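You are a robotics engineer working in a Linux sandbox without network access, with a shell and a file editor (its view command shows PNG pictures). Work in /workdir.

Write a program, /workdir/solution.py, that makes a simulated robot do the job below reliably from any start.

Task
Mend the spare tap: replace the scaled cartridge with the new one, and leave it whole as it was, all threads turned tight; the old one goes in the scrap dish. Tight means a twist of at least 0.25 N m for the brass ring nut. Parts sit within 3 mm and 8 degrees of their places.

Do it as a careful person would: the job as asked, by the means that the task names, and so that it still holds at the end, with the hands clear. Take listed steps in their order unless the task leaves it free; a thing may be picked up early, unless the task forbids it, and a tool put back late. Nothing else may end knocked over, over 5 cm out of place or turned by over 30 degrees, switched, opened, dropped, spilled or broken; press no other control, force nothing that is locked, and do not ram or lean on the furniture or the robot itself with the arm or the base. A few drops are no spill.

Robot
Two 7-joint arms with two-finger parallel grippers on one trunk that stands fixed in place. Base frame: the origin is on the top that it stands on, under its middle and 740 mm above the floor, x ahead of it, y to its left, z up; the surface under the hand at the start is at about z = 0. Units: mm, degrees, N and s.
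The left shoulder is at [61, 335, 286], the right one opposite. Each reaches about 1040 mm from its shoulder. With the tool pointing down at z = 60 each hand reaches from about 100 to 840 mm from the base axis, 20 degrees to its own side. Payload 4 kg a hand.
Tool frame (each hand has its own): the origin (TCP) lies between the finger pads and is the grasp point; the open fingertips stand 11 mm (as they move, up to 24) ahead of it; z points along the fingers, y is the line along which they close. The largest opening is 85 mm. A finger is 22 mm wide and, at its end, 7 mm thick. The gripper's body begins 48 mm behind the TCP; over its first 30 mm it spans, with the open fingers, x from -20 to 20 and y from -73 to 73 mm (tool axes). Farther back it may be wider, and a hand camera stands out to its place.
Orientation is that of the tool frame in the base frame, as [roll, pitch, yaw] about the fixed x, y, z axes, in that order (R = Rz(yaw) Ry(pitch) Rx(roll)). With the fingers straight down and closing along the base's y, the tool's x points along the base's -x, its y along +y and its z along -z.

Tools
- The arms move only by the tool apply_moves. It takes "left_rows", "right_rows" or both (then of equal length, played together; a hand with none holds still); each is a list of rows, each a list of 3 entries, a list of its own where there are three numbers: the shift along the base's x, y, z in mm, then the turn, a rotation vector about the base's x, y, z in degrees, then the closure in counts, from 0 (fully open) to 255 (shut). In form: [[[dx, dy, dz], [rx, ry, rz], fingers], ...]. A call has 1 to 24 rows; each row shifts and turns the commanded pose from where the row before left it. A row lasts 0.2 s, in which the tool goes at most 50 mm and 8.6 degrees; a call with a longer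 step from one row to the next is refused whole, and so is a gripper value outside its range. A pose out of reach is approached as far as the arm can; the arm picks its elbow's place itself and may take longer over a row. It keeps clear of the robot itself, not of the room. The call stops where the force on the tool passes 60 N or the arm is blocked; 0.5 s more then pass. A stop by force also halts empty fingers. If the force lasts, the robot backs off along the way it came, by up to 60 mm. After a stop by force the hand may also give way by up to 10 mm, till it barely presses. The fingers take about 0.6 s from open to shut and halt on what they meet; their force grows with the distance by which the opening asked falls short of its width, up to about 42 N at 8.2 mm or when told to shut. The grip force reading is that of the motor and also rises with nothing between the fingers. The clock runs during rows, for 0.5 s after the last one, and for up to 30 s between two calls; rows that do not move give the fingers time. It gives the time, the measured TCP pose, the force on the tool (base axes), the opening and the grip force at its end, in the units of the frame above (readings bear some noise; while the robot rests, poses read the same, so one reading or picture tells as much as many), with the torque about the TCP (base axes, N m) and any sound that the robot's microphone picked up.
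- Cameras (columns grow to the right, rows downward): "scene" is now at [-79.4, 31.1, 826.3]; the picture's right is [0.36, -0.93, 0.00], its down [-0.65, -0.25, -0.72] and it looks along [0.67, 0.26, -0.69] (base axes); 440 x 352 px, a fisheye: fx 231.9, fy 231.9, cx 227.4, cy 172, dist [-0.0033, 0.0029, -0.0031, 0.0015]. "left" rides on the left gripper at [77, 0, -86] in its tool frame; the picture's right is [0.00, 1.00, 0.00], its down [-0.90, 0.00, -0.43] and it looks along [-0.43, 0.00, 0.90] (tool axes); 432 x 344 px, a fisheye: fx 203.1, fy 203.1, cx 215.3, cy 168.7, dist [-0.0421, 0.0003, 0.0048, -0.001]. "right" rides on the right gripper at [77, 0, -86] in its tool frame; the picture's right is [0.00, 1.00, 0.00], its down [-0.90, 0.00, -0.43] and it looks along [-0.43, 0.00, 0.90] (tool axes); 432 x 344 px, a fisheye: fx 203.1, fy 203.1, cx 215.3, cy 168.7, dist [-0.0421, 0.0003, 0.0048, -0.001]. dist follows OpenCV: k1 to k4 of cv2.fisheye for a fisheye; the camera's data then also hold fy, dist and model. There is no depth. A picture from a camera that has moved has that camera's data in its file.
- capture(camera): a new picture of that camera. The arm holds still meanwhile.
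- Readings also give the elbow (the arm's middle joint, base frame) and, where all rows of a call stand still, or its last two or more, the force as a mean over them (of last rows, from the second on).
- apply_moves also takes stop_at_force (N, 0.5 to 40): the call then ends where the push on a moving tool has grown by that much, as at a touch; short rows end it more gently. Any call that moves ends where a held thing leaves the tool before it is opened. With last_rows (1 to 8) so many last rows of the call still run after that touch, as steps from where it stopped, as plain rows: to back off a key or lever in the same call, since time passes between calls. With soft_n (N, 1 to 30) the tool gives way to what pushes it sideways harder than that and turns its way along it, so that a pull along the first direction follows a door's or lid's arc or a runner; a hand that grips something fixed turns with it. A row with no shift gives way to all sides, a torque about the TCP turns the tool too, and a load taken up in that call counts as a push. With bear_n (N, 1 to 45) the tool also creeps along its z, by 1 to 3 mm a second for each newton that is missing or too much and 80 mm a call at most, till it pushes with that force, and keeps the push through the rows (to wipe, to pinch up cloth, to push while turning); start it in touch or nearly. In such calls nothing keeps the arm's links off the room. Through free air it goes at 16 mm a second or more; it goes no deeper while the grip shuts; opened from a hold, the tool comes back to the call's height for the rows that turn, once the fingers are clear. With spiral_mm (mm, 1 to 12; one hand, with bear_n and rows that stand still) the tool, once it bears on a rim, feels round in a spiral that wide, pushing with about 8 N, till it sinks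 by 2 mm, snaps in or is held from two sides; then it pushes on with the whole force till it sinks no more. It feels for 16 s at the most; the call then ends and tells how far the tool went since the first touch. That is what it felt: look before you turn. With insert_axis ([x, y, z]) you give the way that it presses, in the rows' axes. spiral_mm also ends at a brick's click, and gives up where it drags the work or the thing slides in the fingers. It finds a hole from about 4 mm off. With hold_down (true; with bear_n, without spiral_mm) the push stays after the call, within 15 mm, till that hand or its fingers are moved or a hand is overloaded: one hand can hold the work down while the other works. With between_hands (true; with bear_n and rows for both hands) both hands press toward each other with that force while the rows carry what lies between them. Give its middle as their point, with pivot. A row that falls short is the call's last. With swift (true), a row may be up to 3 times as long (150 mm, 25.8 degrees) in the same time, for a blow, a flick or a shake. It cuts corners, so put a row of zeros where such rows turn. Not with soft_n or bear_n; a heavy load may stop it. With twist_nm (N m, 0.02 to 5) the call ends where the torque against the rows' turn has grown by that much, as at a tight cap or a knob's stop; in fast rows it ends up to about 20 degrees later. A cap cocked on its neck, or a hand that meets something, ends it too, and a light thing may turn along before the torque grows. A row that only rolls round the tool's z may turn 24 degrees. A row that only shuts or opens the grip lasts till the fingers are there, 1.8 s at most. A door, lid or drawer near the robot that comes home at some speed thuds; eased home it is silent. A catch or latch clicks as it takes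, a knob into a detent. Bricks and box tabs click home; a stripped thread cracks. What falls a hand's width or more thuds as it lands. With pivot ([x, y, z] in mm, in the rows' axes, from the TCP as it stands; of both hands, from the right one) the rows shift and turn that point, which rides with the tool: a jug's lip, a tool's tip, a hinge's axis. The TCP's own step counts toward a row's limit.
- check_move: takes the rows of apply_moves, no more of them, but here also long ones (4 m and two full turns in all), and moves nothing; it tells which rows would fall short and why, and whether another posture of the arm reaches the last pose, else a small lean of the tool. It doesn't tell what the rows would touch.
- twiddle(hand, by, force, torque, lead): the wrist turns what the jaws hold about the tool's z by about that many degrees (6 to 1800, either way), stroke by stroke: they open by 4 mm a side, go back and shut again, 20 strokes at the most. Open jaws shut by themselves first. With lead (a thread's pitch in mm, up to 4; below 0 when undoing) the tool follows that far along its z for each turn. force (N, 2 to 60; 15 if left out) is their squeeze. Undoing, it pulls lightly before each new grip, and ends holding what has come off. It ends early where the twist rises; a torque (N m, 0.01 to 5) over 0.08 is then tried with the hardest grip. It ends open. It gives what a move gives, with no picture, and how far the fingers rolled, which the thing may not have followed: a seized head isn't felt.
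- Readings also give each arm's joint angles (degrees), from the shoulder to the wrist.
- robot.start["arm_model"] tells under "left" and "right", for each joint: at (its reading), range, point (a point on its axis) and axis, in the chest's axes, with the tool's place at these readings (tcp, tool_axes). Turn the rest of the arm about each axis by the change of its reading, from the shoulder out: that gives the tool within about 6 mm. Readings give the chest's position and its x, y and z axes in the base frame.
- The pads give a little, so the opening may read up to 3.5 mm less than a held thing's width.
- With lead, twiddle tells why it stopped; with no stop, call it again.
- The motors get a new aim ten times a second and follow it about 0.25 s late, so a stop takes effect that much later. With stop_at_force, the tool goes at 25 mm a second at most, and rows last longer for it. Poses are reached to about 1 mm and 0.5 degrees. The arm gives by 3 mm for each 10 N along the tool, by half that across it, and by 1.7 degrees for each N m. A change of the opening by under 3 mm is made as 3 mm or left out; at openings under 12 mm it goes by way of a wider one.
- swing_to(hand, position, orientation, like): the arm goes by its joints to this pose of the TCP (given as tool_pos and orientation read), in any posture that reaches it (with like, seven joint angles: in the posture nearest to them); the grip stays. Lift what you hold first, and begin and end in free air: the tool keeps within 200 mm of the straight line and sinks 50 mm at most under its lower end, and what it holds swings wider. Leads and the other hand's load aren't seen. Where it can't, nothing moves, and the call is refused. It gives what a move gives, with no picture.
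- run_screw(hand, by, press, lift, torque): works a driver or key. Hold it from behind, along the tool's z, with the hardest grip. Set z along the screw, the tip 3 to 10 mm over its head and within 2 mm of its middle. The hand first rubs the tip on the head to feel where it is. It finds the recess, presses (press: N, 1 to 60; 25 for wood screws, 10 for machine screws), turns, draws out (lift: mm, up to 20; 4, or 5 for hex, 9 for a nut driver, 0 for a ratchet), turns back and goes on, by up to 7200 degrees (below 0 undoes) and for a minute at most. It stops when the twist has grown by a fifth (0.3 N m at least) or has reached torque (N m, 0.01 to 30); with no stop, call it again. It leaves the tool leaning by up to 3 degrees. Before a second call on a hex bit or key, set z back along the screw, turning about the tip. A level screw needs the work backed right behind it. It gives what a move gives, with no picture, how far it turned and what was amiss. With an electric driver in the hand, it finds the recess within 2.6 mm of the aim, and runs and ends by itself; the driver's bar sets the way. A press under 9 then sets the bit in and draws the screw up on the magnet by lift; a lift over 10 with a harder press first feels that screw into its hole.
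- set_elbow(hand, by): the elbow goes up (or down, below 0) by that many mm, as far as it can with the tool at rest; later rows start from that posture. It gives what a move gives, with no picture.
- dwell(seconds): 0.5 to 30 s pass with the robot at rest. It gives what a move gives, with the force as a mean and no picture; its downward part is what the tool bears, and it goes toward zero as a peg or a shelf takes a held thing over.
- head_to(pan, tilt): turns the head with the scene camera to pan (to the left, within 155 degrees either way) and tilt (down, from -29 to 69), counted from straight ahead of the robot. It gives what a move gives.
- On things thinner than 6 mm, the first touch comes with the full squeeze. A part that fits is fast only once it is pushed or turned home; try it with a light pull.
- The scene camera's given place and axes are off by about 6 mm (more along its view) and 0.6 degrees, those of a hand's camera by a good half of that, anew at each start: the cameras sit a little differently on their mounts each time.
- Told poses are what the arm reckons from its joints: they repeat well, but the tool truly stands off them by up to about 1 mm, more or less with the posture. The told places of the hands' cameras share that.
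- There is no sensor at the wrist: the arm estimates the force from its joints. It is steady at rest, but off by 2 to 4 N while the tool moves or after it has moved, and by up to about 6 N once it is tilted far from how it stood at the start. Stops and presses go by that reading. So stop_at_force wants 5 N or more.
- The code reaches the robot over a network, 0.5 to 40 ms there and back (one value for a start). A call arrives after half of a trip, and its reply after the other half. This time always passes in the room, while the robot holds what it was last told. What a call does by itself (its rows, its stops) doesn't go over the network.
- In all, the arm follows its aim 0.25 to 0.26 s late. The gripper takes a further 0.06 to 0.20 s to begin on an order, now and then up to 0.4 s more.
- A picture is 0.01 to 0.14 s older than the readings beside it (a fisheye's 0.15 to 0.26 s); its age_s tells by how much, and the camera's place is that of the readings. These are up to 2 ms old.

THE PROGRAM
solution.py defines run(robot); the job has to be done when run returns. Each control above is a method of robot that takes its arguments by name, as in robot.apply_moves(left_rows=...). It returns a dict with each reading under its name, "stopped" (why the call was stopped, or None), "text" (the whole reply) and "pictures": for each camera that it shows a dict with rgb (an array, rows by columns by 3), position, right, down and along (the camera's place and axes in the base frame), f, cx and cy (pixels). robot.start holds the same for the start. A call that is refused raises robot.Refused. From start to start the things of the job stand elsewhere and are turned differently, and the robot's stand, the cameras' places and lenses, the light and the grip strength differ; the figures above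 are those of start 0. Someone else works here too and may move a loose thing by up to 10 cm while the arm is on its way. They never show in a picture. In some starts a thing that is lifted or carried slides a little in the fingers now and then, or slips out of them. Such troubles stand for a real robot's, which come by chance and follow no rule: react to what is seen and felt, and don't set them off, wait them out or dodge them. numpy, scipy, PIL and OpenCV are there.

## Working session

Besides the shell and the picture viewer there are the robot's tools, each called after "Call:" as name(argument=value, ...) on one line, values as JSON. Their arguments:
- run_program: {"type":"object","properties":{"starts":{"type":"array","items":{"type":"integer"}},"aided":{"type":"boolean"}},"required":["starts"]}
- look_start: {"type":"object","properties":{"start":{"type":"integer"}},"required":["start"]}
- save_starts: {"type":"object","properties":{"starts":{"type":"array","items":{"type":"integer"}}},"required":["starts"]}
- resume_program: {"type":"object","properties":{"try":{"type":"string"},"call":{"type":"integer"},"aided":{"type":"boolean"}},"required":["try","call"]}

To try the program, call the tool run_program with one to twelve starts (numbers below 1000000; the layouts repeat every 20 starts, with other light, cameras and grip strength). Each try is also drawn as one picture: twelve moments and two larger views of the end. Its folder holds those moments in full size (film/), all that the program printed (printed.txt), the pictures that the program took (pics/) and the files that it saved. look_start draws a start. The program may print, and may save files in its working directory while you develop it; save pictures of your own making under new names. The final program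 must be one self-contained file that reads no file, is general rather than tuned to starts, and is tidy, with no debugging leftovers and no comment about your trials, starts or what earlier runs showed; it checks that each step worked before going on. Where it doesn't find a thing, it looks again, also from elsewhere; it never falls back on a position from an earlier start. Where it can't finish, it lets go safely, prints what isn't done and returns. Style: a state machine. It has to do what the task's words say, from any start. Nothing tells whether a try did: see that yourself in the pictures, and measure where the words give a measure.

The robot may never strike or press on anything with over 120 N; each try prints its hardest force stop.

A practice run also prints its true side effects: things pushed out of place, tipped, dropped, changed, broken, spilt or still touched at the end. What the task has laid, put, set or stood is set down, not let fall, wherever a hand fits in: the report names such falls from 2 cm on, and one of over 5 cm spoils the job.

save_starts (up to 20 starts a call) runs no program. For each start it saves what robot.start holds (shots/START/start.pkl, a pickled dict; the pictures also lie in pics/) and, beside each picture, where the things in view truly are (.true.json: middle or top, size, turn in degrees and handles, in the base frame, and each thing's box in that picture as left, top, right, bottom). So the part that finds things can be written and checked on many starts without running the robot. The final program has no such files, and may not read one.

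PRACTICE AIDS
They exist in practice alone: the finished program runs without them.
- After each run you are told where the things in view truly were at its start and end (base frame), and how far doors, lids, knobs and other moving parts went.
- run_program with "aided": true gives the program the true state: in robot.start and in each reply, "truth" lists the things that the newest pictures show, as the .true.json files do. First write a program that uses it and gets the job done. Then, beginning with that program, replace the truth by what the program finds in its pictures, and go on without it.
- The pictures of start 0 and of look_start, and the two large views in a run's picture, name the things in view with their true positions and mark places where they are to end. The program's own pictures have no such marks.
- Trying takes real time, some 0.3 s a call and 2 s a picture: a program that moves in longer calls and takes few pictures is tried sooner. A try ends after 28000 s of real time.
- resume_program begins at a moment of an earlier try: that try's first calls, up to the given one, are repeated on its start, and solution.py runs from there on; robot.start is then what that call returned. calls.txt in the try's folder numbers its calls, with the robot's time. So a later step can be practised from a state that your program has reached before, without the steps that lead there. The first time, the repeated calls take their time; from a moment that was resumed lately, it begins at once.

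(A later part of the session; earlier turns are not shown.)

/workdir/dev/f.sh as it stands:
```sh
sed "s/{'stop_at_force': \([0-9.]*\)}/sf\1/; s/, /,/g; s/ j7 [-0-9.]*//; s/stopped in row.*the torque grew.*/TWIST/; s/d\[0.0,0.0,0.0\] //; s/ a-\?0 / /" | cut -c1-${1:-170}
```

Call:
run_program(starts=[0,2,3,4,5,6,8,13,16,18,27,34], aided=true)

```text
start 0: the program crashed; ended at 336 s after 233 calls; force stops 0; side effects: none; picture: runs/020_start0/film.png
truly, at the start (base frame, mm): spare mixer tap middle [243.0, 8.0, 52.0], turned -122.0 degrees; new cartridge middle [410.0, 258.0, 41.0], turned -110.0 degrees; chrome dome cover middle [262.0, 37.0, 111.0], turned -122.0 degrees; mixer handle middle [244.0, 8.0, 149.0], turned -122.0 degrees; scrap dish top [318.0, -264.0, 4.0], turned -115.0 degrees; cartridge board middle [355.0, 259.0, 4.0], turned -99.0 degrees; spare tap leaflet middle [612.0, 28.0, 133.0], turned -84.0 degrees
truly, at the end (base frame, mm): spare mixer tap middle [243.0, 8.0, 52.0], turned -122.0 degrees; new cartridge middle [262.0, 38.0, 113.0], turned -134.0 degrees; brass ring nut middle [546.0, -462.0, 13.0], turned 71.0 degrees; chrome dome cover middle [476.0, -284.0, 19.0], turned -180.0 degrees; mixer handle middle [386.0, -74.0, 18.0], turned -120.0 degrees; scaled cartridge middle [320.0, -264.0, 37.0], turned -164.0 degrees; scrap dish top [318.0, -264.0, 4.0], turned -115.0 degrees; yellow tea towel middle [346.0, -487.0, 20.0], its own corners [[348.0, -472.0, 1.0], [464.0, -550.0, 2.0], [369.0, -459.0, 2.0], [209.0, -499.0, 2.0]], 20% lying open; scrap dish middle [318.0, -264.0, 13.0], turned -115.0 degrees; spare tap leaflet middle [612.0, 28.0, 133.0], turned -84.0 degrees
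fetch: the ring nut slipped out of the fingers
real 621 calls 233
Traceback (most recent call last):
  File "solution.py", line 1013, in run
    try: j.run()
         ~~~~~^^
  File "solution.py", line 621, in run
    state = state()
  File "solution.py", line 996, in g
    _S['state']=k+':'+(self.part.name.split()[0] if self.part else ''); return f(self,*a)
                                                                               ~^^^^^^^^^
  File "solution.py", line 730, in fetch
    pose = self.loose[part]
           ~~~~~~~~~~^^^^^^
KeyError: Part(name='ring nut', width=47, height=26, hold=25, seat=96, entered=110, crown=122, span=30)

start 2: the program ran to its end; ended at 561 s after 381 calls; force stops 0; side effects: none; picture: runs/020_start2/film.png
truly, at the start (base frame, mm): spare mixer tap middle [291.0, 27.0, 52.0], turned -116.0 degrees; new cartridge middle [267.0, 287.0, 41.0], turned 57.0 degrees; chrome dome cover middle [306.0, 58.0, 111.0], turned -116.0 degrees; mixer handle middle [291.0, 27.0, 149.0], turned -116.0 degrees; scrap dish top [300.0, -264.0, 4.0], turned -80.0 degrees; spare tap leaflet middle [531.0, 58.0, 133.0], turned -90.0 degrees; scrap dish middle [300.0, -264.0, 13.0], turned -80.0 degrees; cartridge board middle [201.0, 271.0, 4.0], turned -108.0 degrees
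truly, at the end (base frame, mm): spare mixer tap middle [291.0, 27.0, 52.0], turned -117.0 degrees; new cartridge middle [307.0, 58.0, 113.0], turned 6.0 degrees; chrome dome cover middle [307.0, 58.0, 111.0], turned -108.0 degrees; mixer handle middle [291.0, 27.0, 149.0], turned -117.0 degrees; scaled cartridge middle [315.0, -259.0, 37.0], turned -163.0 degrees; scrap dish top [300.0, -264.0, 4.0], turned -80.0 degrees; spare tap leaflet middle [531.0, 58.0, 133.0], turned -90.0 degrees; cartridge board middle [201.0, 271.0, 4.0], turned -108.0 degrees
The tap is mended.
real 1172 calls 381

start 3: the program ran to its end; ended at 495 s after 331 calls; force stops 0; side effects: none; picture: runs/020_start3/film.png
truly, at the start (base frame, mm): spare mixer tap middle [212.0, 24.0, 52.0], turned -42.0 degrees; new cartridge middle [256.0, 199.0, 41.0], turned 129.0 degrees; chrome dome cover middle [186.0, 48.0, 111.0], turned -42.0 degrees; mixer handle middle [212.0, 25.0, 149.0], turned -42.0 degrees; scrap dish top [313.0, -220.0, 4.0], turned -94.0 degrees; spare tap leaflet middle [523.0, -42.0, 133.0], turned -87.0 degrees; scrap dish middle [313.0, -220.0, 13.0], turned -94.0 degrees
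truly, at the end (base frame, mm): spare mixer tap middle [212.0, 25.0, 52.0], turned -42.0 degrees; new cartridge middle [186.0, 48.0, 113.0], turned 150.0 degrees; chrome dome cover middle [186.0, 48.0, 111.0], turned -50.0 degrees; mixer handle middle [212.0, 25.0, 149.0], turned -41.0 degrees; scaled cartridge middle [316.0, -219.0, 37.0], turned -155.0 degrees; scrap dish top [313.0, -220.0, 4.0], turned -94.0 degrees; cartridge board middle [305.0, 250.0, 4.0], turned -83.0 degrees; spare tap leaflet middle [523.0, -42.0, 133.0], turned -87.0 degrees; coarse filter middle [-65.0, -105.0, 30.0], turned -95.0 degrees; mill crank middle [-65.0, 175.0, 13.0], turned -178.0 degrees; scrap dish middle [313.0, -220.0, 13.0], turned -94.0 degrees
The tap is mended.
real 1019 calls 331

start 4: the program ran to its end; ended at 207 s after 131 calls; force stops 0; side effects: tap nut is still touched; picture: runs/020_start4/film.png
truly, at the start (base frame, mm): spare mixer tap middle [249.0, 45.0, 52.0], turned -119.0 degrees; new cartridge middle [401.0, 278.0, 41.0], turned -140.0 degrees; chrome dome cover middle [266.0, 75.0, 111.0], turned -119.0 degrees; mixer handle middle [249.0, 45.0, 149.0], turned -119.0 degrees; scrap dish top [388.0, -219.0, 4.0], turned -87.0 degrees; scrap dish middle [388.0, -219.0, 13.0], turned -87.0 degrees; cartridge board middle [371.0, 271.0, 4.0], turned -99.0 degrees; spare tap leaflet middle [640.0, -57.0, 133.0], turned -87.0 degrees
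truly, at the end (base frame, mm): spare mixer tap middle [249.0, 45.0, 52.0], turned -119.0 degrees; new cartridge middle [401.0, 278.0, 41.0], turned -140.0 degrees; brass ring nut middle [135.0, 242.0, 204.0], turned 167.0 degrees; chrome dome cover middle [584.0, -524.0, 19.0], turned -119.0 degrees; mixer handle middle [469.0, -109.0, 18.0], turned -60.0 degrees; scaled cartridge middle [266.0, 75.0, 113.0], turned -119.0 degrees; scrap dish top [388.0, -219.0, 4.0], turned -87.0 degrees; mill crank middle [35.0, 175.0, 13.0], turned -178.0 degrees; cartridge board middle [371.0, 271.0, 4.0], turned -99.0 degrees; coarse filter middle [35.0, -105.0, 30.0], turned -95.0 degrees
park: the arm cannot reach its aim
park: the arm cannot reach its aim
park: the arm cannot reach its aim
park: the arm cannot reach its aim
park: the arm cannot reach its aim
park: the arm cannot reach its aim
park: the arm cannot reach its aim
Not done.
real 410 calls 131

start 5: the program crashed; ended at 461 s after 315 calls; force stops 0; side effects: none; picture: runs/020_start5/film.png
truly, at the start (base frame, mm): spare mixer tap middle [430.0, -9.0, 52.0], turned -101.0 degrees; new cartridge middle [328.0, 231.0, 41.0], turned -155.0 degrees; chrome dome cover middle [437.0, 25.0, 111.0], turned -101.0 degrees; mixer handle middle [430.0, -8.0, 149.0], turned -101.0 degrees; scrap dish top [377.0, -261.0, 4.0], turned -115.0 degrees; cartridge board middle [375.0, 193.0, 4.0], turned -102.0 degrees; scrap dish middle [377.0, -261.0, 13.0], turned -115.0 degrees
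truly, at the end (base frame, mm): spare mixer tap middle [430.0, -8.0, 52.0], turned -102.0 degrees; new cartridge middle [436.0, 26.0, 113.0], turned 175.0 degrees; brass ring nut middle [437.0, 26.0, 109.0], turned 101.0 degrees; chrome dome cover middle [437.0, 26.0, 111.0], turned -150.0 degrees; mixer handle middle [197.0, 41.0, 12.0], turned -101.0 degrees; scaled cartridge middle [377.0, -260.0, 37.0], turned -167.0 degrees; scrap dish top [377.0, -261.0, 4.0], turned -115.0 degrees; spare tap leaflet middle [639.0, -31.0, 133.0], turned -91.0 degrees; cartridge board middle [375.0, 193.0, 4.0], turned -102.0 degrees; scrap dish middle [377.0, -261.0, 13.0], turned -115.0 degrees
park: the handle slipped out of the fingers
real 931 calls 315
Traceback (most recent call last):
  File "solution.py", line 1013, in run
    try: j.run()
         ~~~~~^^
  File "solution.py", line 621, in run
    state = state()
  File "solution.py", line 996, in g
    _S['state']=k+':'+(self.part.name.split()[0] if self.part else ''); return f(self,*a)
                                                                               ~^^^^^^^^^
  File "solution.py", line 730, in fetch
    pose = self.loose[part]
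           ~~~~~~~~~~^^^^^^
KeyError: Part(name='handle', width=48, height=36, hold=25, seat=131, entered=142, crown=156, span=14)

start 6: the program ran to its end; ended at 99 s after 88 calls; force stops 0; side effects: tap handle is still touched; picture: runs/020_start6/film.png
truly, at the start (base frame, mm): spare mixer tap middle [393.0, -23.0, 52.0], turned -127.0 degrees; new cartridge middle [463.0, 235.0, 41.0], turned 105.0 degrees; chrome dome cover middle [414.0, 5.0, 111.0], turned -127.0 degrees; mixer handle middle [393.0, -22.0, 149.0], turned -127.0 degrees; scrap dish top [339.0, -325.0, 4.0], turned -117.0 degrees; cartridge board middle [400.0, 215.0, 4.0], turned -121.0 degrees; spare tap leaflet middle [629.0, -50.0, 133.0], turned -91.0 degrees; scrap dish middle [339.0, -325.0, 13.0], turned -117.0 degrees
truly, at the end (base frame, mm): spare mixer tap middle [393.0, -23.0, 52.0], turned -127.0 degrees; new cartridge middle [463.0, 235.0, 41.0], turned 105.0 degrees; chrome dome cover middle [414.0, 5.0, 111.0], turned -127.0 degrees; mixer handle middle [393.0, -22.0, 149.0], turned -127.0 degrees; scrap dish top [339.0, -325.0, 4.0], turned -117.0 degrees; spare tap leaflet middle [629.0, -50.0, 133.0], turned -91.0 degrees; cartridge board middle [400.0, 215.0, 4.0], turned -121.0 degrees; scrap dish middle [339.0, -325.0, 13.0], turned -117.0 degrees; coarse filter middle [35.0, -155.0, 30.0], turned -95.0 degrees; mill crank middle [35.0, 125.0, 13.0], turned -178.0 degrees
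take_off: the fingers did not close on the handle
take_off: the fingers did not close on the handle
take_off: the fingers did not close on the handle
take_off: the fingers did not close on the handle
take_off: the fingers did not close on the handle
take_off: the fingers did not close on the handle
take_off: the fingers did not close on the handle
Not done.
real 181 calls 88

start 8: the program ran to its end; ended at 527 s after 364 calls; force stops 0; side effects: none; picture: runs/020_start8/film.png
truly, at the start (base frame, mm): spare mixer tap middle [351.0, -3.0, 52.0], turned -117.0 degrees; new cartridge middle [278.0, 265.0, 41.0], turned -152.0 degrees; chrome dome cover middle [366.0, 29.0, 111.0], turned -117.0 degrees; mixer handle middle [351.0, -2.0, 149.0], turned -117.0 degrees; scrap dish top [363.0, -252.0, 4.0], turned -53.0 degrees; spare tap leaflet middle [591.0, -60.0, 133.0], turned -92.0 degrees; scrap dish middle [363.0, -252.0, 13.0], turned -53.0 degrees
truly, at the end (base frame, mm): spare mixer tap middle [351.0, -2.0, 52.0], turned -117.0 degrees; new cartridge middle [367.0, 29.0, 113.0], turned -85.0 degrees; chrome dome cover middle [366.0, 29.0, 111.0], turned -128.0 degrees; mixer handle middle [352.0, -2.0, 149.0], turned -115.0 degrees; scaled cartridge middle [363.0, -251.0, 37.0], turned -164.0 degrees; scrap dish top [363.0, -252.0, 4.0], turned -53.0 degrees; spare tap leaflet middle [591.0, -60.0, 133.0], turned -92.0 degrees; cartridge board middle [298.0, 230.0, 4.0], turned -125.0 degrees; scrap dish middle [363.0, -252.0, 13.0], turned -53.0 degrees
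The tap is mended.
real 1090 calls 364

start 13: the program crashed; ended at 467 s after 312 calls; force stops 0; side effects: none; picture: runs/020_start13/film.png
truly, at the start (base frame, mm): spare mixer tap middle [281.0, -19.0, 52.0], turned -133.0 degrees; new cartridge middle [210.0, 259.0, 41.0], turned 58.0 degrees; chrome dome cover middle [305.0, 6.0, 111.0], turned -133.0 degrees; mixer handle middle [281.0, -19.0, 149.0], turned -133.0 degrees; scrap dish top [269.0, -252.0, 4.0], turned -60.0 degrees; spare tap leaflet middle [527.0, 52.0, 133.0], turned -93.0 degrees; scrap dish middle [269.0, -252.0, 13.0], turned -60.0 degrees; cartridge board middle [239.0, 222.0, 4.0], turned -70.0 degrees
truly, at the end (base frame, mm): spare mixer tap middle [281.0, -19.0, 52.0], turned -133.0 degrees; new cartridge middle [305.0, 6.0, 113.0], turned -15.0 degrees; brass ring nut middle [305.0, 7.0, 109.0], turned -157.0 degrees; chrome dome cover middle [305.0, 7.0, 111.0], turned -141.0 degrees; mixer handle middle [110.0, 68.0, 18.0], turned -77.0 degrees; scaled cartridge middle [265.0, -253.0, 37.0], turned -159.0 degrees; scrap dish top [269.0, -252.0, 4.0], turned -60.0 degrees; spare tap leaflet middle [527.0, 52.0, 133.0], turned -93.0 degrees; cartridge board middle [239.0, 222.0, 4.0], turned -70.0 degrees; scrap dish middle [269.0, -252.0, 13.0], turned -60.0 degrees; coarse filter middle [-65.0, -105.0, 30.0], turned -95.0 degrees; mill crank middle [-65.0, 175.0, 13.0], turned -178.0 degrees
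offer: the handle slipped out of the fingers
real 968 calls 312
Traceback (most recent call last):
  File "solution.py", line 1013, in run
    try: j.run()
         ~~~~~^^
  File "solution.py", line 621, in run
    state = state()
  File "solution.py", line 996, in g
    _S['state']=k+':'+(self.part.name.split()[0] if self.part else ''); return f(self,*a)
                                                                               ~^^^^^^^^^
  File "solution.py", line 730, in fetch
    pose = self.loose[part]
           ~~~~~~~~~~^^^^^^
KeyError: Part(name='handle', width=48, height=36, hold=25, seat=131, entered=142, crown=156, span=14)

start 16: the program ran to its end; ended at 514 s after 349 calls; force stops 0; side effects: none; picture: runs/020_start16/film.png
truly, at the start (base frame, mm): spare mixer tap middle [275.0, 36.0, 52.0], turned -152.0 degrees; new cartridge middle [417.0, 232.0, 41.0], turned 115.0 degrees; chrome dome cover middle [306.0, 52.0, 111.0], turned -152.0 degrees; mixer handle middle [276.0, 36.0, 149.0], turned -152.0 degrees; scrap dish top [412.0, -253.0, 4.0], turned -84.0 degrees; cartridge board middle [385.0, 259.0, 4.0], turned -88.0 degrees; spare tap leaflet middle [621.0, -44.0, 133.0], turned -85.0 degrees; scrap dish middle [412.0, -253.0, 13.0], turned -84.0 degrees
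truly, at the end (base frame, mm): spare mixer tap middle [276.0, 35.0, 52.0], turned -153.0 degrees; new cartridge middle [307.0, 51.0, 113.0], turned 37.0 degrees; chrome dome cover middle [307.0, 51.0, 111.0], turned -179.0 degrees; mixer handle middle [276.0, 36.0, 149.0], turned -153.0 degrees; scaled cartridge middle [412.0, -252.0, 37.0], turned -166.0 degrees; scrap dish top [412.0, -253.0, 4.0], turned -84.0 degrees; cartridge board middle [385.0, 259.0, 4.0], turned -88.0 degrees; spare tap leaflet middle [621.0, -44.0, 133.0], turned -85.0 degrees; coarse filter middle [35.0, -105.0, 30.0], turned -95.0 degrees; mill crank middle [35.0, 175.0, 13.0], turned -178.0 degrees
The tap is mended.
real 1051 calls 349

start 18: the program ran to its end; ended at 226 s after 150 calls; force stops 0; side effects: tap cartridge is still touched; picture: runs/020_start18/film.png
truly, at the start (base frame, mm): spare mixer tap middle [230.0, 44.0, 52.0], turned -90.0 degrees; new cartridge middle [323.0, 254.0, 41.0], turned 90.0 degrees; chrome dome cover middle [230.0, 79.0, 111.0], turned -90.0 degrees; mixer handle middle [230.0, 44.0, 149.0], turned -90.0 degrees; scrap dish top [362.0, -189.0, 4.0], turned -109.0 degrees; spare tap leaflet middle [570.0, -68.0, 133.0], turned -86.0 degrees; cartridge board middle [281.0, 251.0, 4.0], turned -77.0 degrees; scrap dish middle [362.0, -189.0, 13.0], turned -109.0 degrees
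truly, at the end (base frame, mm): spare mixer tap middle [230.0, 44.0, 52.0], turned -90.0 degrees; new cartridge middle [323.0, 255.0, 203.0], turned 90.0 degrees; brass ring nut middle [416.0, 161.0, 13.0], turned 33.0 degrees; chrome dome cover middle [360.0, -25.0, 19.0], turned 170.0 degrees; mixer handle middle [250.0, -119.0, 18.0], turned 165.0 degrees; scaled cartridge middle [364.0, -187.0, 37.0], turned -154.0 degrees; scrap dish top [362.0, -188.0, 4.0], turned -109.0 degrees; cartridge board middle [281.0, 251.0, 4.0], turned -77.0 degrees; mill crank middle [-15.0, 175.0, 13.0], turned -178.0 degrees; spare tap leaflet middle [570.0, -68.0, 133.0], turned -86.0 degrees
park: the dome cover slipped out of the fingers
park: there is no free place for the new cartridge
park: there is no free place for the new cartridge
park: there is no free place for the new cartridge
park: there is no free place for the new cartridge
park: there is no free place for the new cartridge
park: there is no free place for the new cartridge
park: there is no free place for the new cartridge
Not done.
real 457 calls 150

start 27: the program ran to its end; ended at 431 s after 278 calls; force stops 0; side effects: tap dome is still touched; picture: runs/020_start27/film.png
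truly, at the start (base frame, mm): spare mixer tap middle [188.0, -14.0, 52.0], turned -132.0 degrees; new cartridge middle [308.0, 241.0, 41.0], turned 139.0 degrees; chrome dome cover middle [212.0, 12.0, 111.0], turned -132.0 degrees; mixer handle middle [189.0, -14.0, 149.0], turned -132.0 degrees; scrap dish top [300.0, -288.0, 4.0], turned -67.0 degrees; spare tap leaflet middle [564.0, -93.0, 133.0], turned -82.0 degrees; cartridge board middle [320.0, 197.0, 4.0], turned -74.0 degrees; scrap dish middle [300.0, -288.0, 13.0], turned -67.0 degrees
truly, at the end (base frame, mm): spare mixer tap middle [189.0, -14.0, 52.0], turned -132.0 degrees; new cartridge middle [212.0, 12.0, 113.0], turned 76.0 degrees; brass ring nut middle [212.0, 12.0, 109.0], turned -75.0 degrees; chrome dome cover middle [285.0, -130.0, 201.0], turned -130.0 degrees; mixer handle middle [145.0, 187.0, 18.0], turned -165.0 degrees; scaled cartridge middle [295.0, -289.0, 37.0], turned -169.0 degrees; scrap dish top [300.0, -288.0, 4.0], turned -67.0 degrees; scrap dish middle [300.0, -288.0, 13.0], turned -67.0 degrees; spare tap leaflet middle [564.0, -93.0, 133.0], turned -82.0 degrees; coarse filter middle [-15.0, -155.0, 30.0], turned -95.0 degrees; cartridge board middle [320.0, 197.0, 4.0], turned -74.0 degrees; mill crank middle [-15.0, 125.0, 13.0], turned -178.0 degrees
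park: there is no free place for the dome cover
park: there is no free place for the dome cover
park: there is no free place for the dome cover
park: there is no free place for the dome cover
park: there is no free place for the dome cover
park: there is no free place for the dome cover
park: there is no free place for the dome cover
Not done.
real 875 calls 278

start 34: the program ran to its end; ended at 515 s after 335 calls; force stops 0; side effects: none; picture: runs/020_start34/film.png
truly, at the start (base frame, mm): spare mixer tap middle [293.0, 24.0, 52.0], turned -40.0 degrees; new cartridge middle [252.0, 250.0, 41.0], turned -112.0 degrees; chrome dome cover middle [267.0, 46.0, 111.0], turned -40.0 degrees; mixer handle middle [293.0, 24.0, 149.0], turned -40.0 degrees; scrap dish top [286.0, -271.0, 4.0], turned -83.0 degrees; spare tap leaflet middle [530.0, -6.0, 133.0], turned -92.0 degrees; scrap dish middle [286.0, -271.0, 13.0], turned -83.0 degrees; cartridge board middle [276.0, 260.0, 4.0], turned -90.0 degrees
truly, at the end (base frame, mm): spare mixer tap middle [293.0, 24.0, 52.0], turned -40.0 degrees; new cartridge middle [266.0, 46.0, 113.0], turned -90.0 degrees; chrome dome cover middle [266.0, 47.0, 111.0], turned -130.0 degrees; mixer handle middle [293.0, 24.0, 149.0], turned -40.0 degrees; scaled cartridge middle [278.0, -273.0, 37.0], turned -165.0 degrees; scrap dish top [286.0, -271.0, 4.0], turned -83.0 degrees; spare tap leaflet middle [530.0, -6.0, 133.0], turned -92.0 degrees; cartridge board middle [276.0, 260.0, 4.0], turned -90.0 degrees
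The tap is mended.
real 1122 calls 335
```

```bash
cd /workdir && for s in 0 5 13 18; do echo "== $s"; grep -B3 "left the tool" runs/020_start$s/log.txt | grep -A3 -v "press" | tail -4 | sed "s/; the commanded.*//; s/stopped in row/row/" | bash dev/f.sh 190; done; echo; for d in runs/020_*; do echo -n "${d#runs/020_}: "; grep INHAND $d/log.txt | python3 -c "
import sys,re
last=None;o=[]
for l in sys.stdin:
    m=re.search(r'INHAND (.*) rel \[(.*)\] tilt (\S+) yaw (\S+) z (\S+)',l); n=m[1].split()[0]; r=[float(x) for x in m[2].split(',')]; t=float(m[3])
    if (abs(r[0])>2.2 or abs(r[2])>1.8 or (t>2 and n!='scaled')):
        k=(n,round(r[0]/2),round(r[2]/2))
        if k!=last: o.append(f'{n} x{r[0]:.0f} z{r[2]:.0f} t{t:.0f}@{float(m[5]):.0f}')
        last=k
print('; '.join(o))"; done; echo; tail -3 runs/020_start4/log.txt | bash dev/f.sh 400;  tail -12 runs/020_start6/log.txt | bash dev/f.sh 200 | head -8
```

```text
== 0
229 331 fetch:ring a90 g66  p [560.7,-368.4,25.9] F [-1.0,0.1,0.3] Tz 0.01 w 63.5  
230 332 fetch:ring g255  p [560.5,-368.2,25.7] F [-0.2,0.0,1.0] Tz 0.03 w 47.2  
   INHAND ring nut rel [-0.6,-0.2,0.7] tilt 0 yaw -91 z 25.7
232 334 fetch:ring d[0.0,0.0,189.3] g255  p [560.2,-367.9,215.8] F [-0.7,-0.5,-0.4] Tz -0.01 w 21.2 STOP ['heard: thud','row 8 (right hand): the held thing left the tool
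== 5
--
310 453 press:dome d[0.0,0.0,-16.0] g147 sf6.0 p [434.9,26.1,152.7] F [-1.3,0.0,0.8] Tz 0.09 w 36.0 STOP 
311 455 press:dome d[0.0,0.0,-6.7] g147 sf6.0 p [435.2,26.4,152.7] F [-1.0,0.1,0.9] Tz 0.1 w 36.0 STOP 
312 458 press:dome g147 {'bear_n': 32} p [435.6,26.4,151.1] F [-6.2,-7.4,32.5] Tz 0.17 w 35.3  ['heard: snap']
== 13
   INHAND handle rel [-0.5,0.1,0.0] tilt 0 yaw -180 z 25.0
309 464 fetch:handle d[0.0,0.0,190.0] g255  p [141.6,76.6,215.3] F [-0.2,0.6,-1.0] Tz 0.14 w 47.9  
   INHAND handle rel [-0.2,0.4,0.3] tilt 0 yaw -180 z 215.3
311 466 offer:handle d[161.5,-71.1,-0.3] a-28 g255  p [263.3,24.1,214.3] F [-0.9,0.3,-0.5] Tz 0.04 w 0.0 STOP ['heard: thud','row 4 (right hand): the held thing left the tool
== 18
   INHAND dome cover rel [-2.1,0.0,0.5] tilt 0 yaw -179 z 140.5
47 62 take_off:dome d[0.0,0.0,74.5] g255  p [230.2,79.2,215.3] F [0.8,-1.9,-2.8] Tz -0.03 w 52.0  
   INHAND dome cover rel [-1.2,-0.2,0.3] tilt 0 yaw -179 z 215.3
49 67 park:dome d[149.8,-123.2,-0.3] a-149 g255  p [373.6,-38.1,215.0] F [-1.0,0.7,-1.3] Tz 0.09 w 23.9 STOP ['heard: thud','row 20 (right hand): the held thing left the tool

start0: 
start13: dome x2 z-0 t1@215; ring x-2 z1 t1@216
start16: 
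start18: 
start2: 
start27: handle x3 z-0 t1@216; dome x-5 z-1 t0@32; dome x-6 z-0 t0@215; dome x-5 z-0 t0@214; dome x-6 z-1 t0@214
start3: handle x-1 z3 t4@215; handle x-0 z7 t10@215
start34: 
start4: handle x-0 z2 t3@215
start5: 
start6: 
start8: handle x-0 z4 t5@215

129 206 park:ring d[-7.2,13.2,-0.4] a4 g255  p [135.2,242.8,215.4] F [-0.9,0.1,-2.1] Tz 0.03 w 46.4  ['right hand out of reach,approached as far as the arm can: row 1 (row 1: the arm would meet the other arm; short by 15.0 mm and 4.0 degrees)']
130 206 park:ring d[-7.2,13.2,-0.4] a4 g255  p [135.2,242.8,215.4] F [-0.9,0.1,-2.3] Tz 0.04 w 46.4  ['right hand out of reach,approached as far as the arm can: row 1 (row 1: the arm would meet the other arm; short by 15.0 mm and 4.0 degrees)']
131 207 park:ring d[-7.2,13.2,-0.4] a4 g255  p [135.2,242.8,215.4] F [-0.8,0.0,-2.3] Tz 0.05 w 46.4  ['right hand out of reach,approached as far as the arm can: row 1 (row 1: the arm would meet the other arm; short by 15.0 mm and 4.0 degrees)']
77 88 take_off:handle g255  p [378.7,-41.7,156.1] F [-3.3,-1.4,-0.1] Tz 0.18 w 21.6  
78 89 recover:handle g45  p [378.8,-41.5,155.8] F [-1.5,0.7,0.2] Tz 0.14 w 70.0  
79 90 recover:handle d[0.0,0.0,59.2] g45  p [379.1,-41.7,215.4] F [-2.3,-0.9,-0.3] Tz 0.25 w 70.0  
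80 92 take_off:handle g39  p [379.0,-41.6,215.3] F [-2.3,-0.7,0.0] Tz 0.25 w 72.8  
81 93 take_off:handle d[-0.6,-0.0,-0.3] g39  p [377.9,-41.1,214.0] F [-1.9,-0.5,0.2] Tz 0.27 w 72.8  
   TAP moved 0.26 [378.1,-41.7] [-36.0,-46.6]
83 94 take_off:handle d[0.2,-0.6,-15.0] g39  p [378.1,-42.2,200.0] F [-1.4,-0.2,-0.2] Tz 0.18 w 72.8  
   TAP moved 0.18 [378.1,-41.8] [-36.0,-46.7]
```

```bash
cd /workdir && ls && wc -l src/*.py dev/*.py && cat src/a_head.py src/b_view.py
```

```text
dev
pics
runs
shots
solution.py
src
start0
   47 src/a_head.py
  136 src/b_view.py
  113 src/c_tap.py
   46 src/d_parts.py
  132 src/e_room.py
  118 src/f_hand.py
  362 src/g_job.py
  102 dev/base.py
   22 dev/e1.py
   16 dev/e10.py
   20 dev/e11.py
    5 dev/e12.py
   23 dev/e13.py
   28 dev/e14.py
   20 dev/e2.py
   19 dev/e3.py
   21 dev/e4.py
   10 dev/e5.py
   27 dev/e6.py
   23 dev/e7.py
   24 dev/e8.py
   14 dev/e9.py
   26 dev/geo.py
   21 dev/lib.py
   19 dev/mont.py
   10 dev/plot.py
   13 dev/t1.py
   22 dev/t2.py
   14 dev/t3.py
    8 dev/t4.py
   13 dev/t5.py
   15 dev/t6.py
   21 dev/t7.py
   59 dev/tail.py
    5 dev/v.py
    9 dev/x1.py
   24 dev/x2.py
 1607 total
"""Replace the cartridge of a mixer tap and put the tap together again.

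The right hand does the work and looks with its own camera.  Lengths are in mm,
angles in degrees, and places in the base frame unless it says otherwise.
"""
import re
from dataclasses import dataclass

import cv2
import numpy as np
from scipy.optimize import least_squares
from scipy.spatial.transform import Rotation

UP = np.array([0.0, 0.0, 1.0])


class Trouble(Exception):
    """A step did not work out."""


def wrap(angle):
    return (angle + 180.0) % 360.0 - 180.0


def heading(angle):
    return np.array([np.cos(np.radians(angle)), np.sin(np.radians(angle)), 0.0])


def bearing(vector):
    return float(np.degrees(np.arctan2(vector[1], vector[0])))


def turn(axis, angle):
    return Rotation.from_euler(axis, angle, degrees=True).as_matrix()


def at(place, z):
    return np.array([place[0], place[1], z], float)


def apart(a, b):
    return float(np.hypot(a[0] - b[0], a[1] - b[1]))


def ramp(value, zero, one):
    return np.clip((value - zero) / (one - zero), 0.0, 1.0)


# ---------------------------------------------------------------- pictures

class View:
    """A fisheye picture with its camera's pose and its colour classes."""

    def __init__(self, picture, hand=None, mount=np.zeros(6)):
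        self.rgb = picture["rgb"].astype(np.float32)
        self.focal = np.array([picture["f"], picture.get("fy", picture["f"])])
        self.middle = np.array([picture["cx"], picture["cy"]])
        self.dist = np.array(picture["dist"], float)
        self.told_place = np.array(picture["position"], float)
        u, _, vt = np.linalg.svd([picture["right"], picture["down"], picture["along"]])
        self.told_axes = u @ vt
        self.hand = hand
        self.remount(mount)

        smooth = cv2.GaussianBlur(self.rgb, (0, 0), 0.7)
        red, green, blue = np.moveaxis(np.log(smooth + 6.0), 2, 0)
        self.ruddy, self.sallow = red - green, green - blue
        self.light = smooth.mean(axis=2)
        warmth = self.ruddy + self.sallow
        self.lit = cv2.erode((cv2.blur(self.light, (5, 5)) > 9).astype(np.float32), np.ones((7, 7)))
        self.wood = (ramp(self.ruddy, 0.06, 0.13) * ramp(self.ruddy, 0.56, 0.48)
                     * ramp(self.sallow, 0.15, 0.22) * ramp(self.sallow, 0.62, 0.54))
        self.teal = (ramp(self.ruddy, 0.05, -0.01) * ramp(self.sallow, -0.28, -0.2)
                     * ramp(self.sallow, 0.16, 0.1) * ramp(self.light, 200, 170))
        self.red = ramp(self.ruddy - self.sallow, 0.2, 0.4)
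        self.blue = ramp(self.sallow, -0.1, -0.22)
        self.grey = ramp(np.abs(warmth - 0.1), 0.3, 0.18)

    def remount(self, mount):
        """Correct the told pose by a shift and a turn in the camera's own axes."""
        self.place = self.told_place + mount[:3] @ self.told_axes
        self.axes = cv2.Rodrigues(np.radians(mount[3:6]))[0] @ self.told_axes

    def project(self, points):
        ray = (points - self.place) @ self.axes.T
        side = np.hypot(ray[..., 0], ray[..., 1]) + 1e-9
        angle = np.arctan2(side, ray[..., 2])
        bent = angle * np.polyval(np.append(self.dist[::-1], 1.0), angle ** 2)
        return ray[..., :2] * (bent / side)[..., None] * self.focal + self.middle

    @staticmethod
    def pick(layer, pixels):
        flat = pixels.reshape(-1, 2).astype(np.float32)
        padded = np.pad(flat, ((0, -len(flat) % 256), (0, 0))).reshape(-1, 256, 2)
        values = cv2.remap(layer, padded, None, cv2.INTER_LINEAR)
        return values.reshape(-1, *layer.shape[2:])[:len(flat)].reshape(pixels.shape[:-1] + layer.shape[2:])

    def read(self, layer, points):
        return self.pick(layer, self.project(points))

    def shows(self, points):
        """Which points lie in the picture and are not behind the gripper."""
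        pixels = self.project(points)
        seen = (np.hypot(*np.moveaxis((pixels - self.middle) / self.focal, -1, 0)) < 1.02)
        seen &= (pixels > 4).all(-1) & (pixels < np.array(self.rgb.shape[1::-1]) - 5).all(-1)
        if self.hand is None:
            return seen
        tcp, axes, opening = self.hand
        eye = (self.place - tcp) @ axes
        ray = (points - self.place) @ axes
        for x in (-20.0, -12.0, 0.0, 12.0, 20.0):
            share = (x - eye[0]) / np.minimum(ray[..., 0], -1e-6)
            side = np.abs(eye[1] + share * ray[..., 1]) - opening / 2
            ahead = eye[2] + share * ray[..., 2]
            tip = fingertip(opening) + 3.0
            finger = (abs(x) < 15) & (ahead < tip) & (side > -2) & (side < 13 + 0.55 * (tip - ahead))
            links = (ahead < tip - 42) & (side > 0.6 * (ahead - tip + 42)) & (side < 45)
            palm = (ahead < -46) & (side < 45)
            seen &= ~((finger | links | palm) & (share < 1.0))
        return seen


def fingertip(opening):
    """How far the fingertips stand ahead of the TCP."""
    return float(np.interp(opening, [0, 35, 50, 62, 74, 85], [24, 23.6, 21.5, 19, 15.5, 11]))


class Grid:
    """Square cells on a level plane."""

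    def __init__(self, low, high, cell):
        self.low, self.cell = np.array(low[:2], float), cell
        x, y = (np.arange(low[i], high[i], cell) for i in (0, 1))
        self.xy = np.stack(np.meshgrid(x, y, indexing="ij"), -1)

    def points(self, z):
        return np.dstack([self.xy, np.full(self.xy.shape[:2], float(z))])

    def value(self, layer, points):
        index = np.rint((points[..., :2] - self.low) / self.cell).astype(int)
        index = np.clip(index, 0, np.array(layer.shape[:2]) - 1)
        return layer[index[..., 0], index[..., 1]]


TABLE = Grid((-40, -620), (720, 520), 4.0)


def rim_points(size, yaw, step, margin=0.0):
    """Points round a level rectangle about the origin, and their outward normals."""
    points, normals = [], []
    for quarter in range(4):
        out, along = heading(yaw + 90 * quarter), heading(yaw + 90 * quarter + 90)
        half = size[1 - quarter % 2] / 2 - margin
        for offset in np.linspace(-half, half, int(2 * half / step) + 1):
            points.append(out * size[quarter % 2] / 2 + along * offset)
            normals.append(out)
    return np.array(points), np.array(normals)


def find_rectangle(inside, outside, size, gap):
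    """The middle, yaw and score of the rectangle on TABLE that best parts two classes."""
    reach = int((np.hypot(*size) / 2 + gap) / TABLE.cell) + 2
    best = (0.0, None, 0.0)
    for yaw in np.arange(0.0, 180.0, 4.0):
        points, normals = rim_points(size, yaw, 6.0, 8.0)
        shares = []
        for layer, side in ((inside, -gap), (outside, gap)):
            kernel = np.zeros((2 * reach + 1,) * 2, np.float32)
            index = np.rint((points + side * normals)[:, :2] / TABLE.cell).astype(int) + reach
            np.add.at(kernel, tuple(index.T), 1.0 / len(points))
            shares.append(cv2.filter2D(layer.astype(np.float32), -1, kernel, borderType=cv2.BORDER_CONSTANT))
        score = cv2.GaussianBlur(shares[0] * shares[1], (0, 0), 1.0)
        cell = np.unravel_index(score.argmax(), score.shape)
        if score[cell] > best[0]:
            best = (float(score[cell]), at(TABLE.xy[cell], 0), yaw)
    return best


def table_layer(views, name, z):
    """The most that any of the views shows of a colour class on each cell of TABLE."""
    points = TABLE.points(z)
    return np.max([view.read(getattr(view, name), points) * view.shows(points) for view in views], axis=0)
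```

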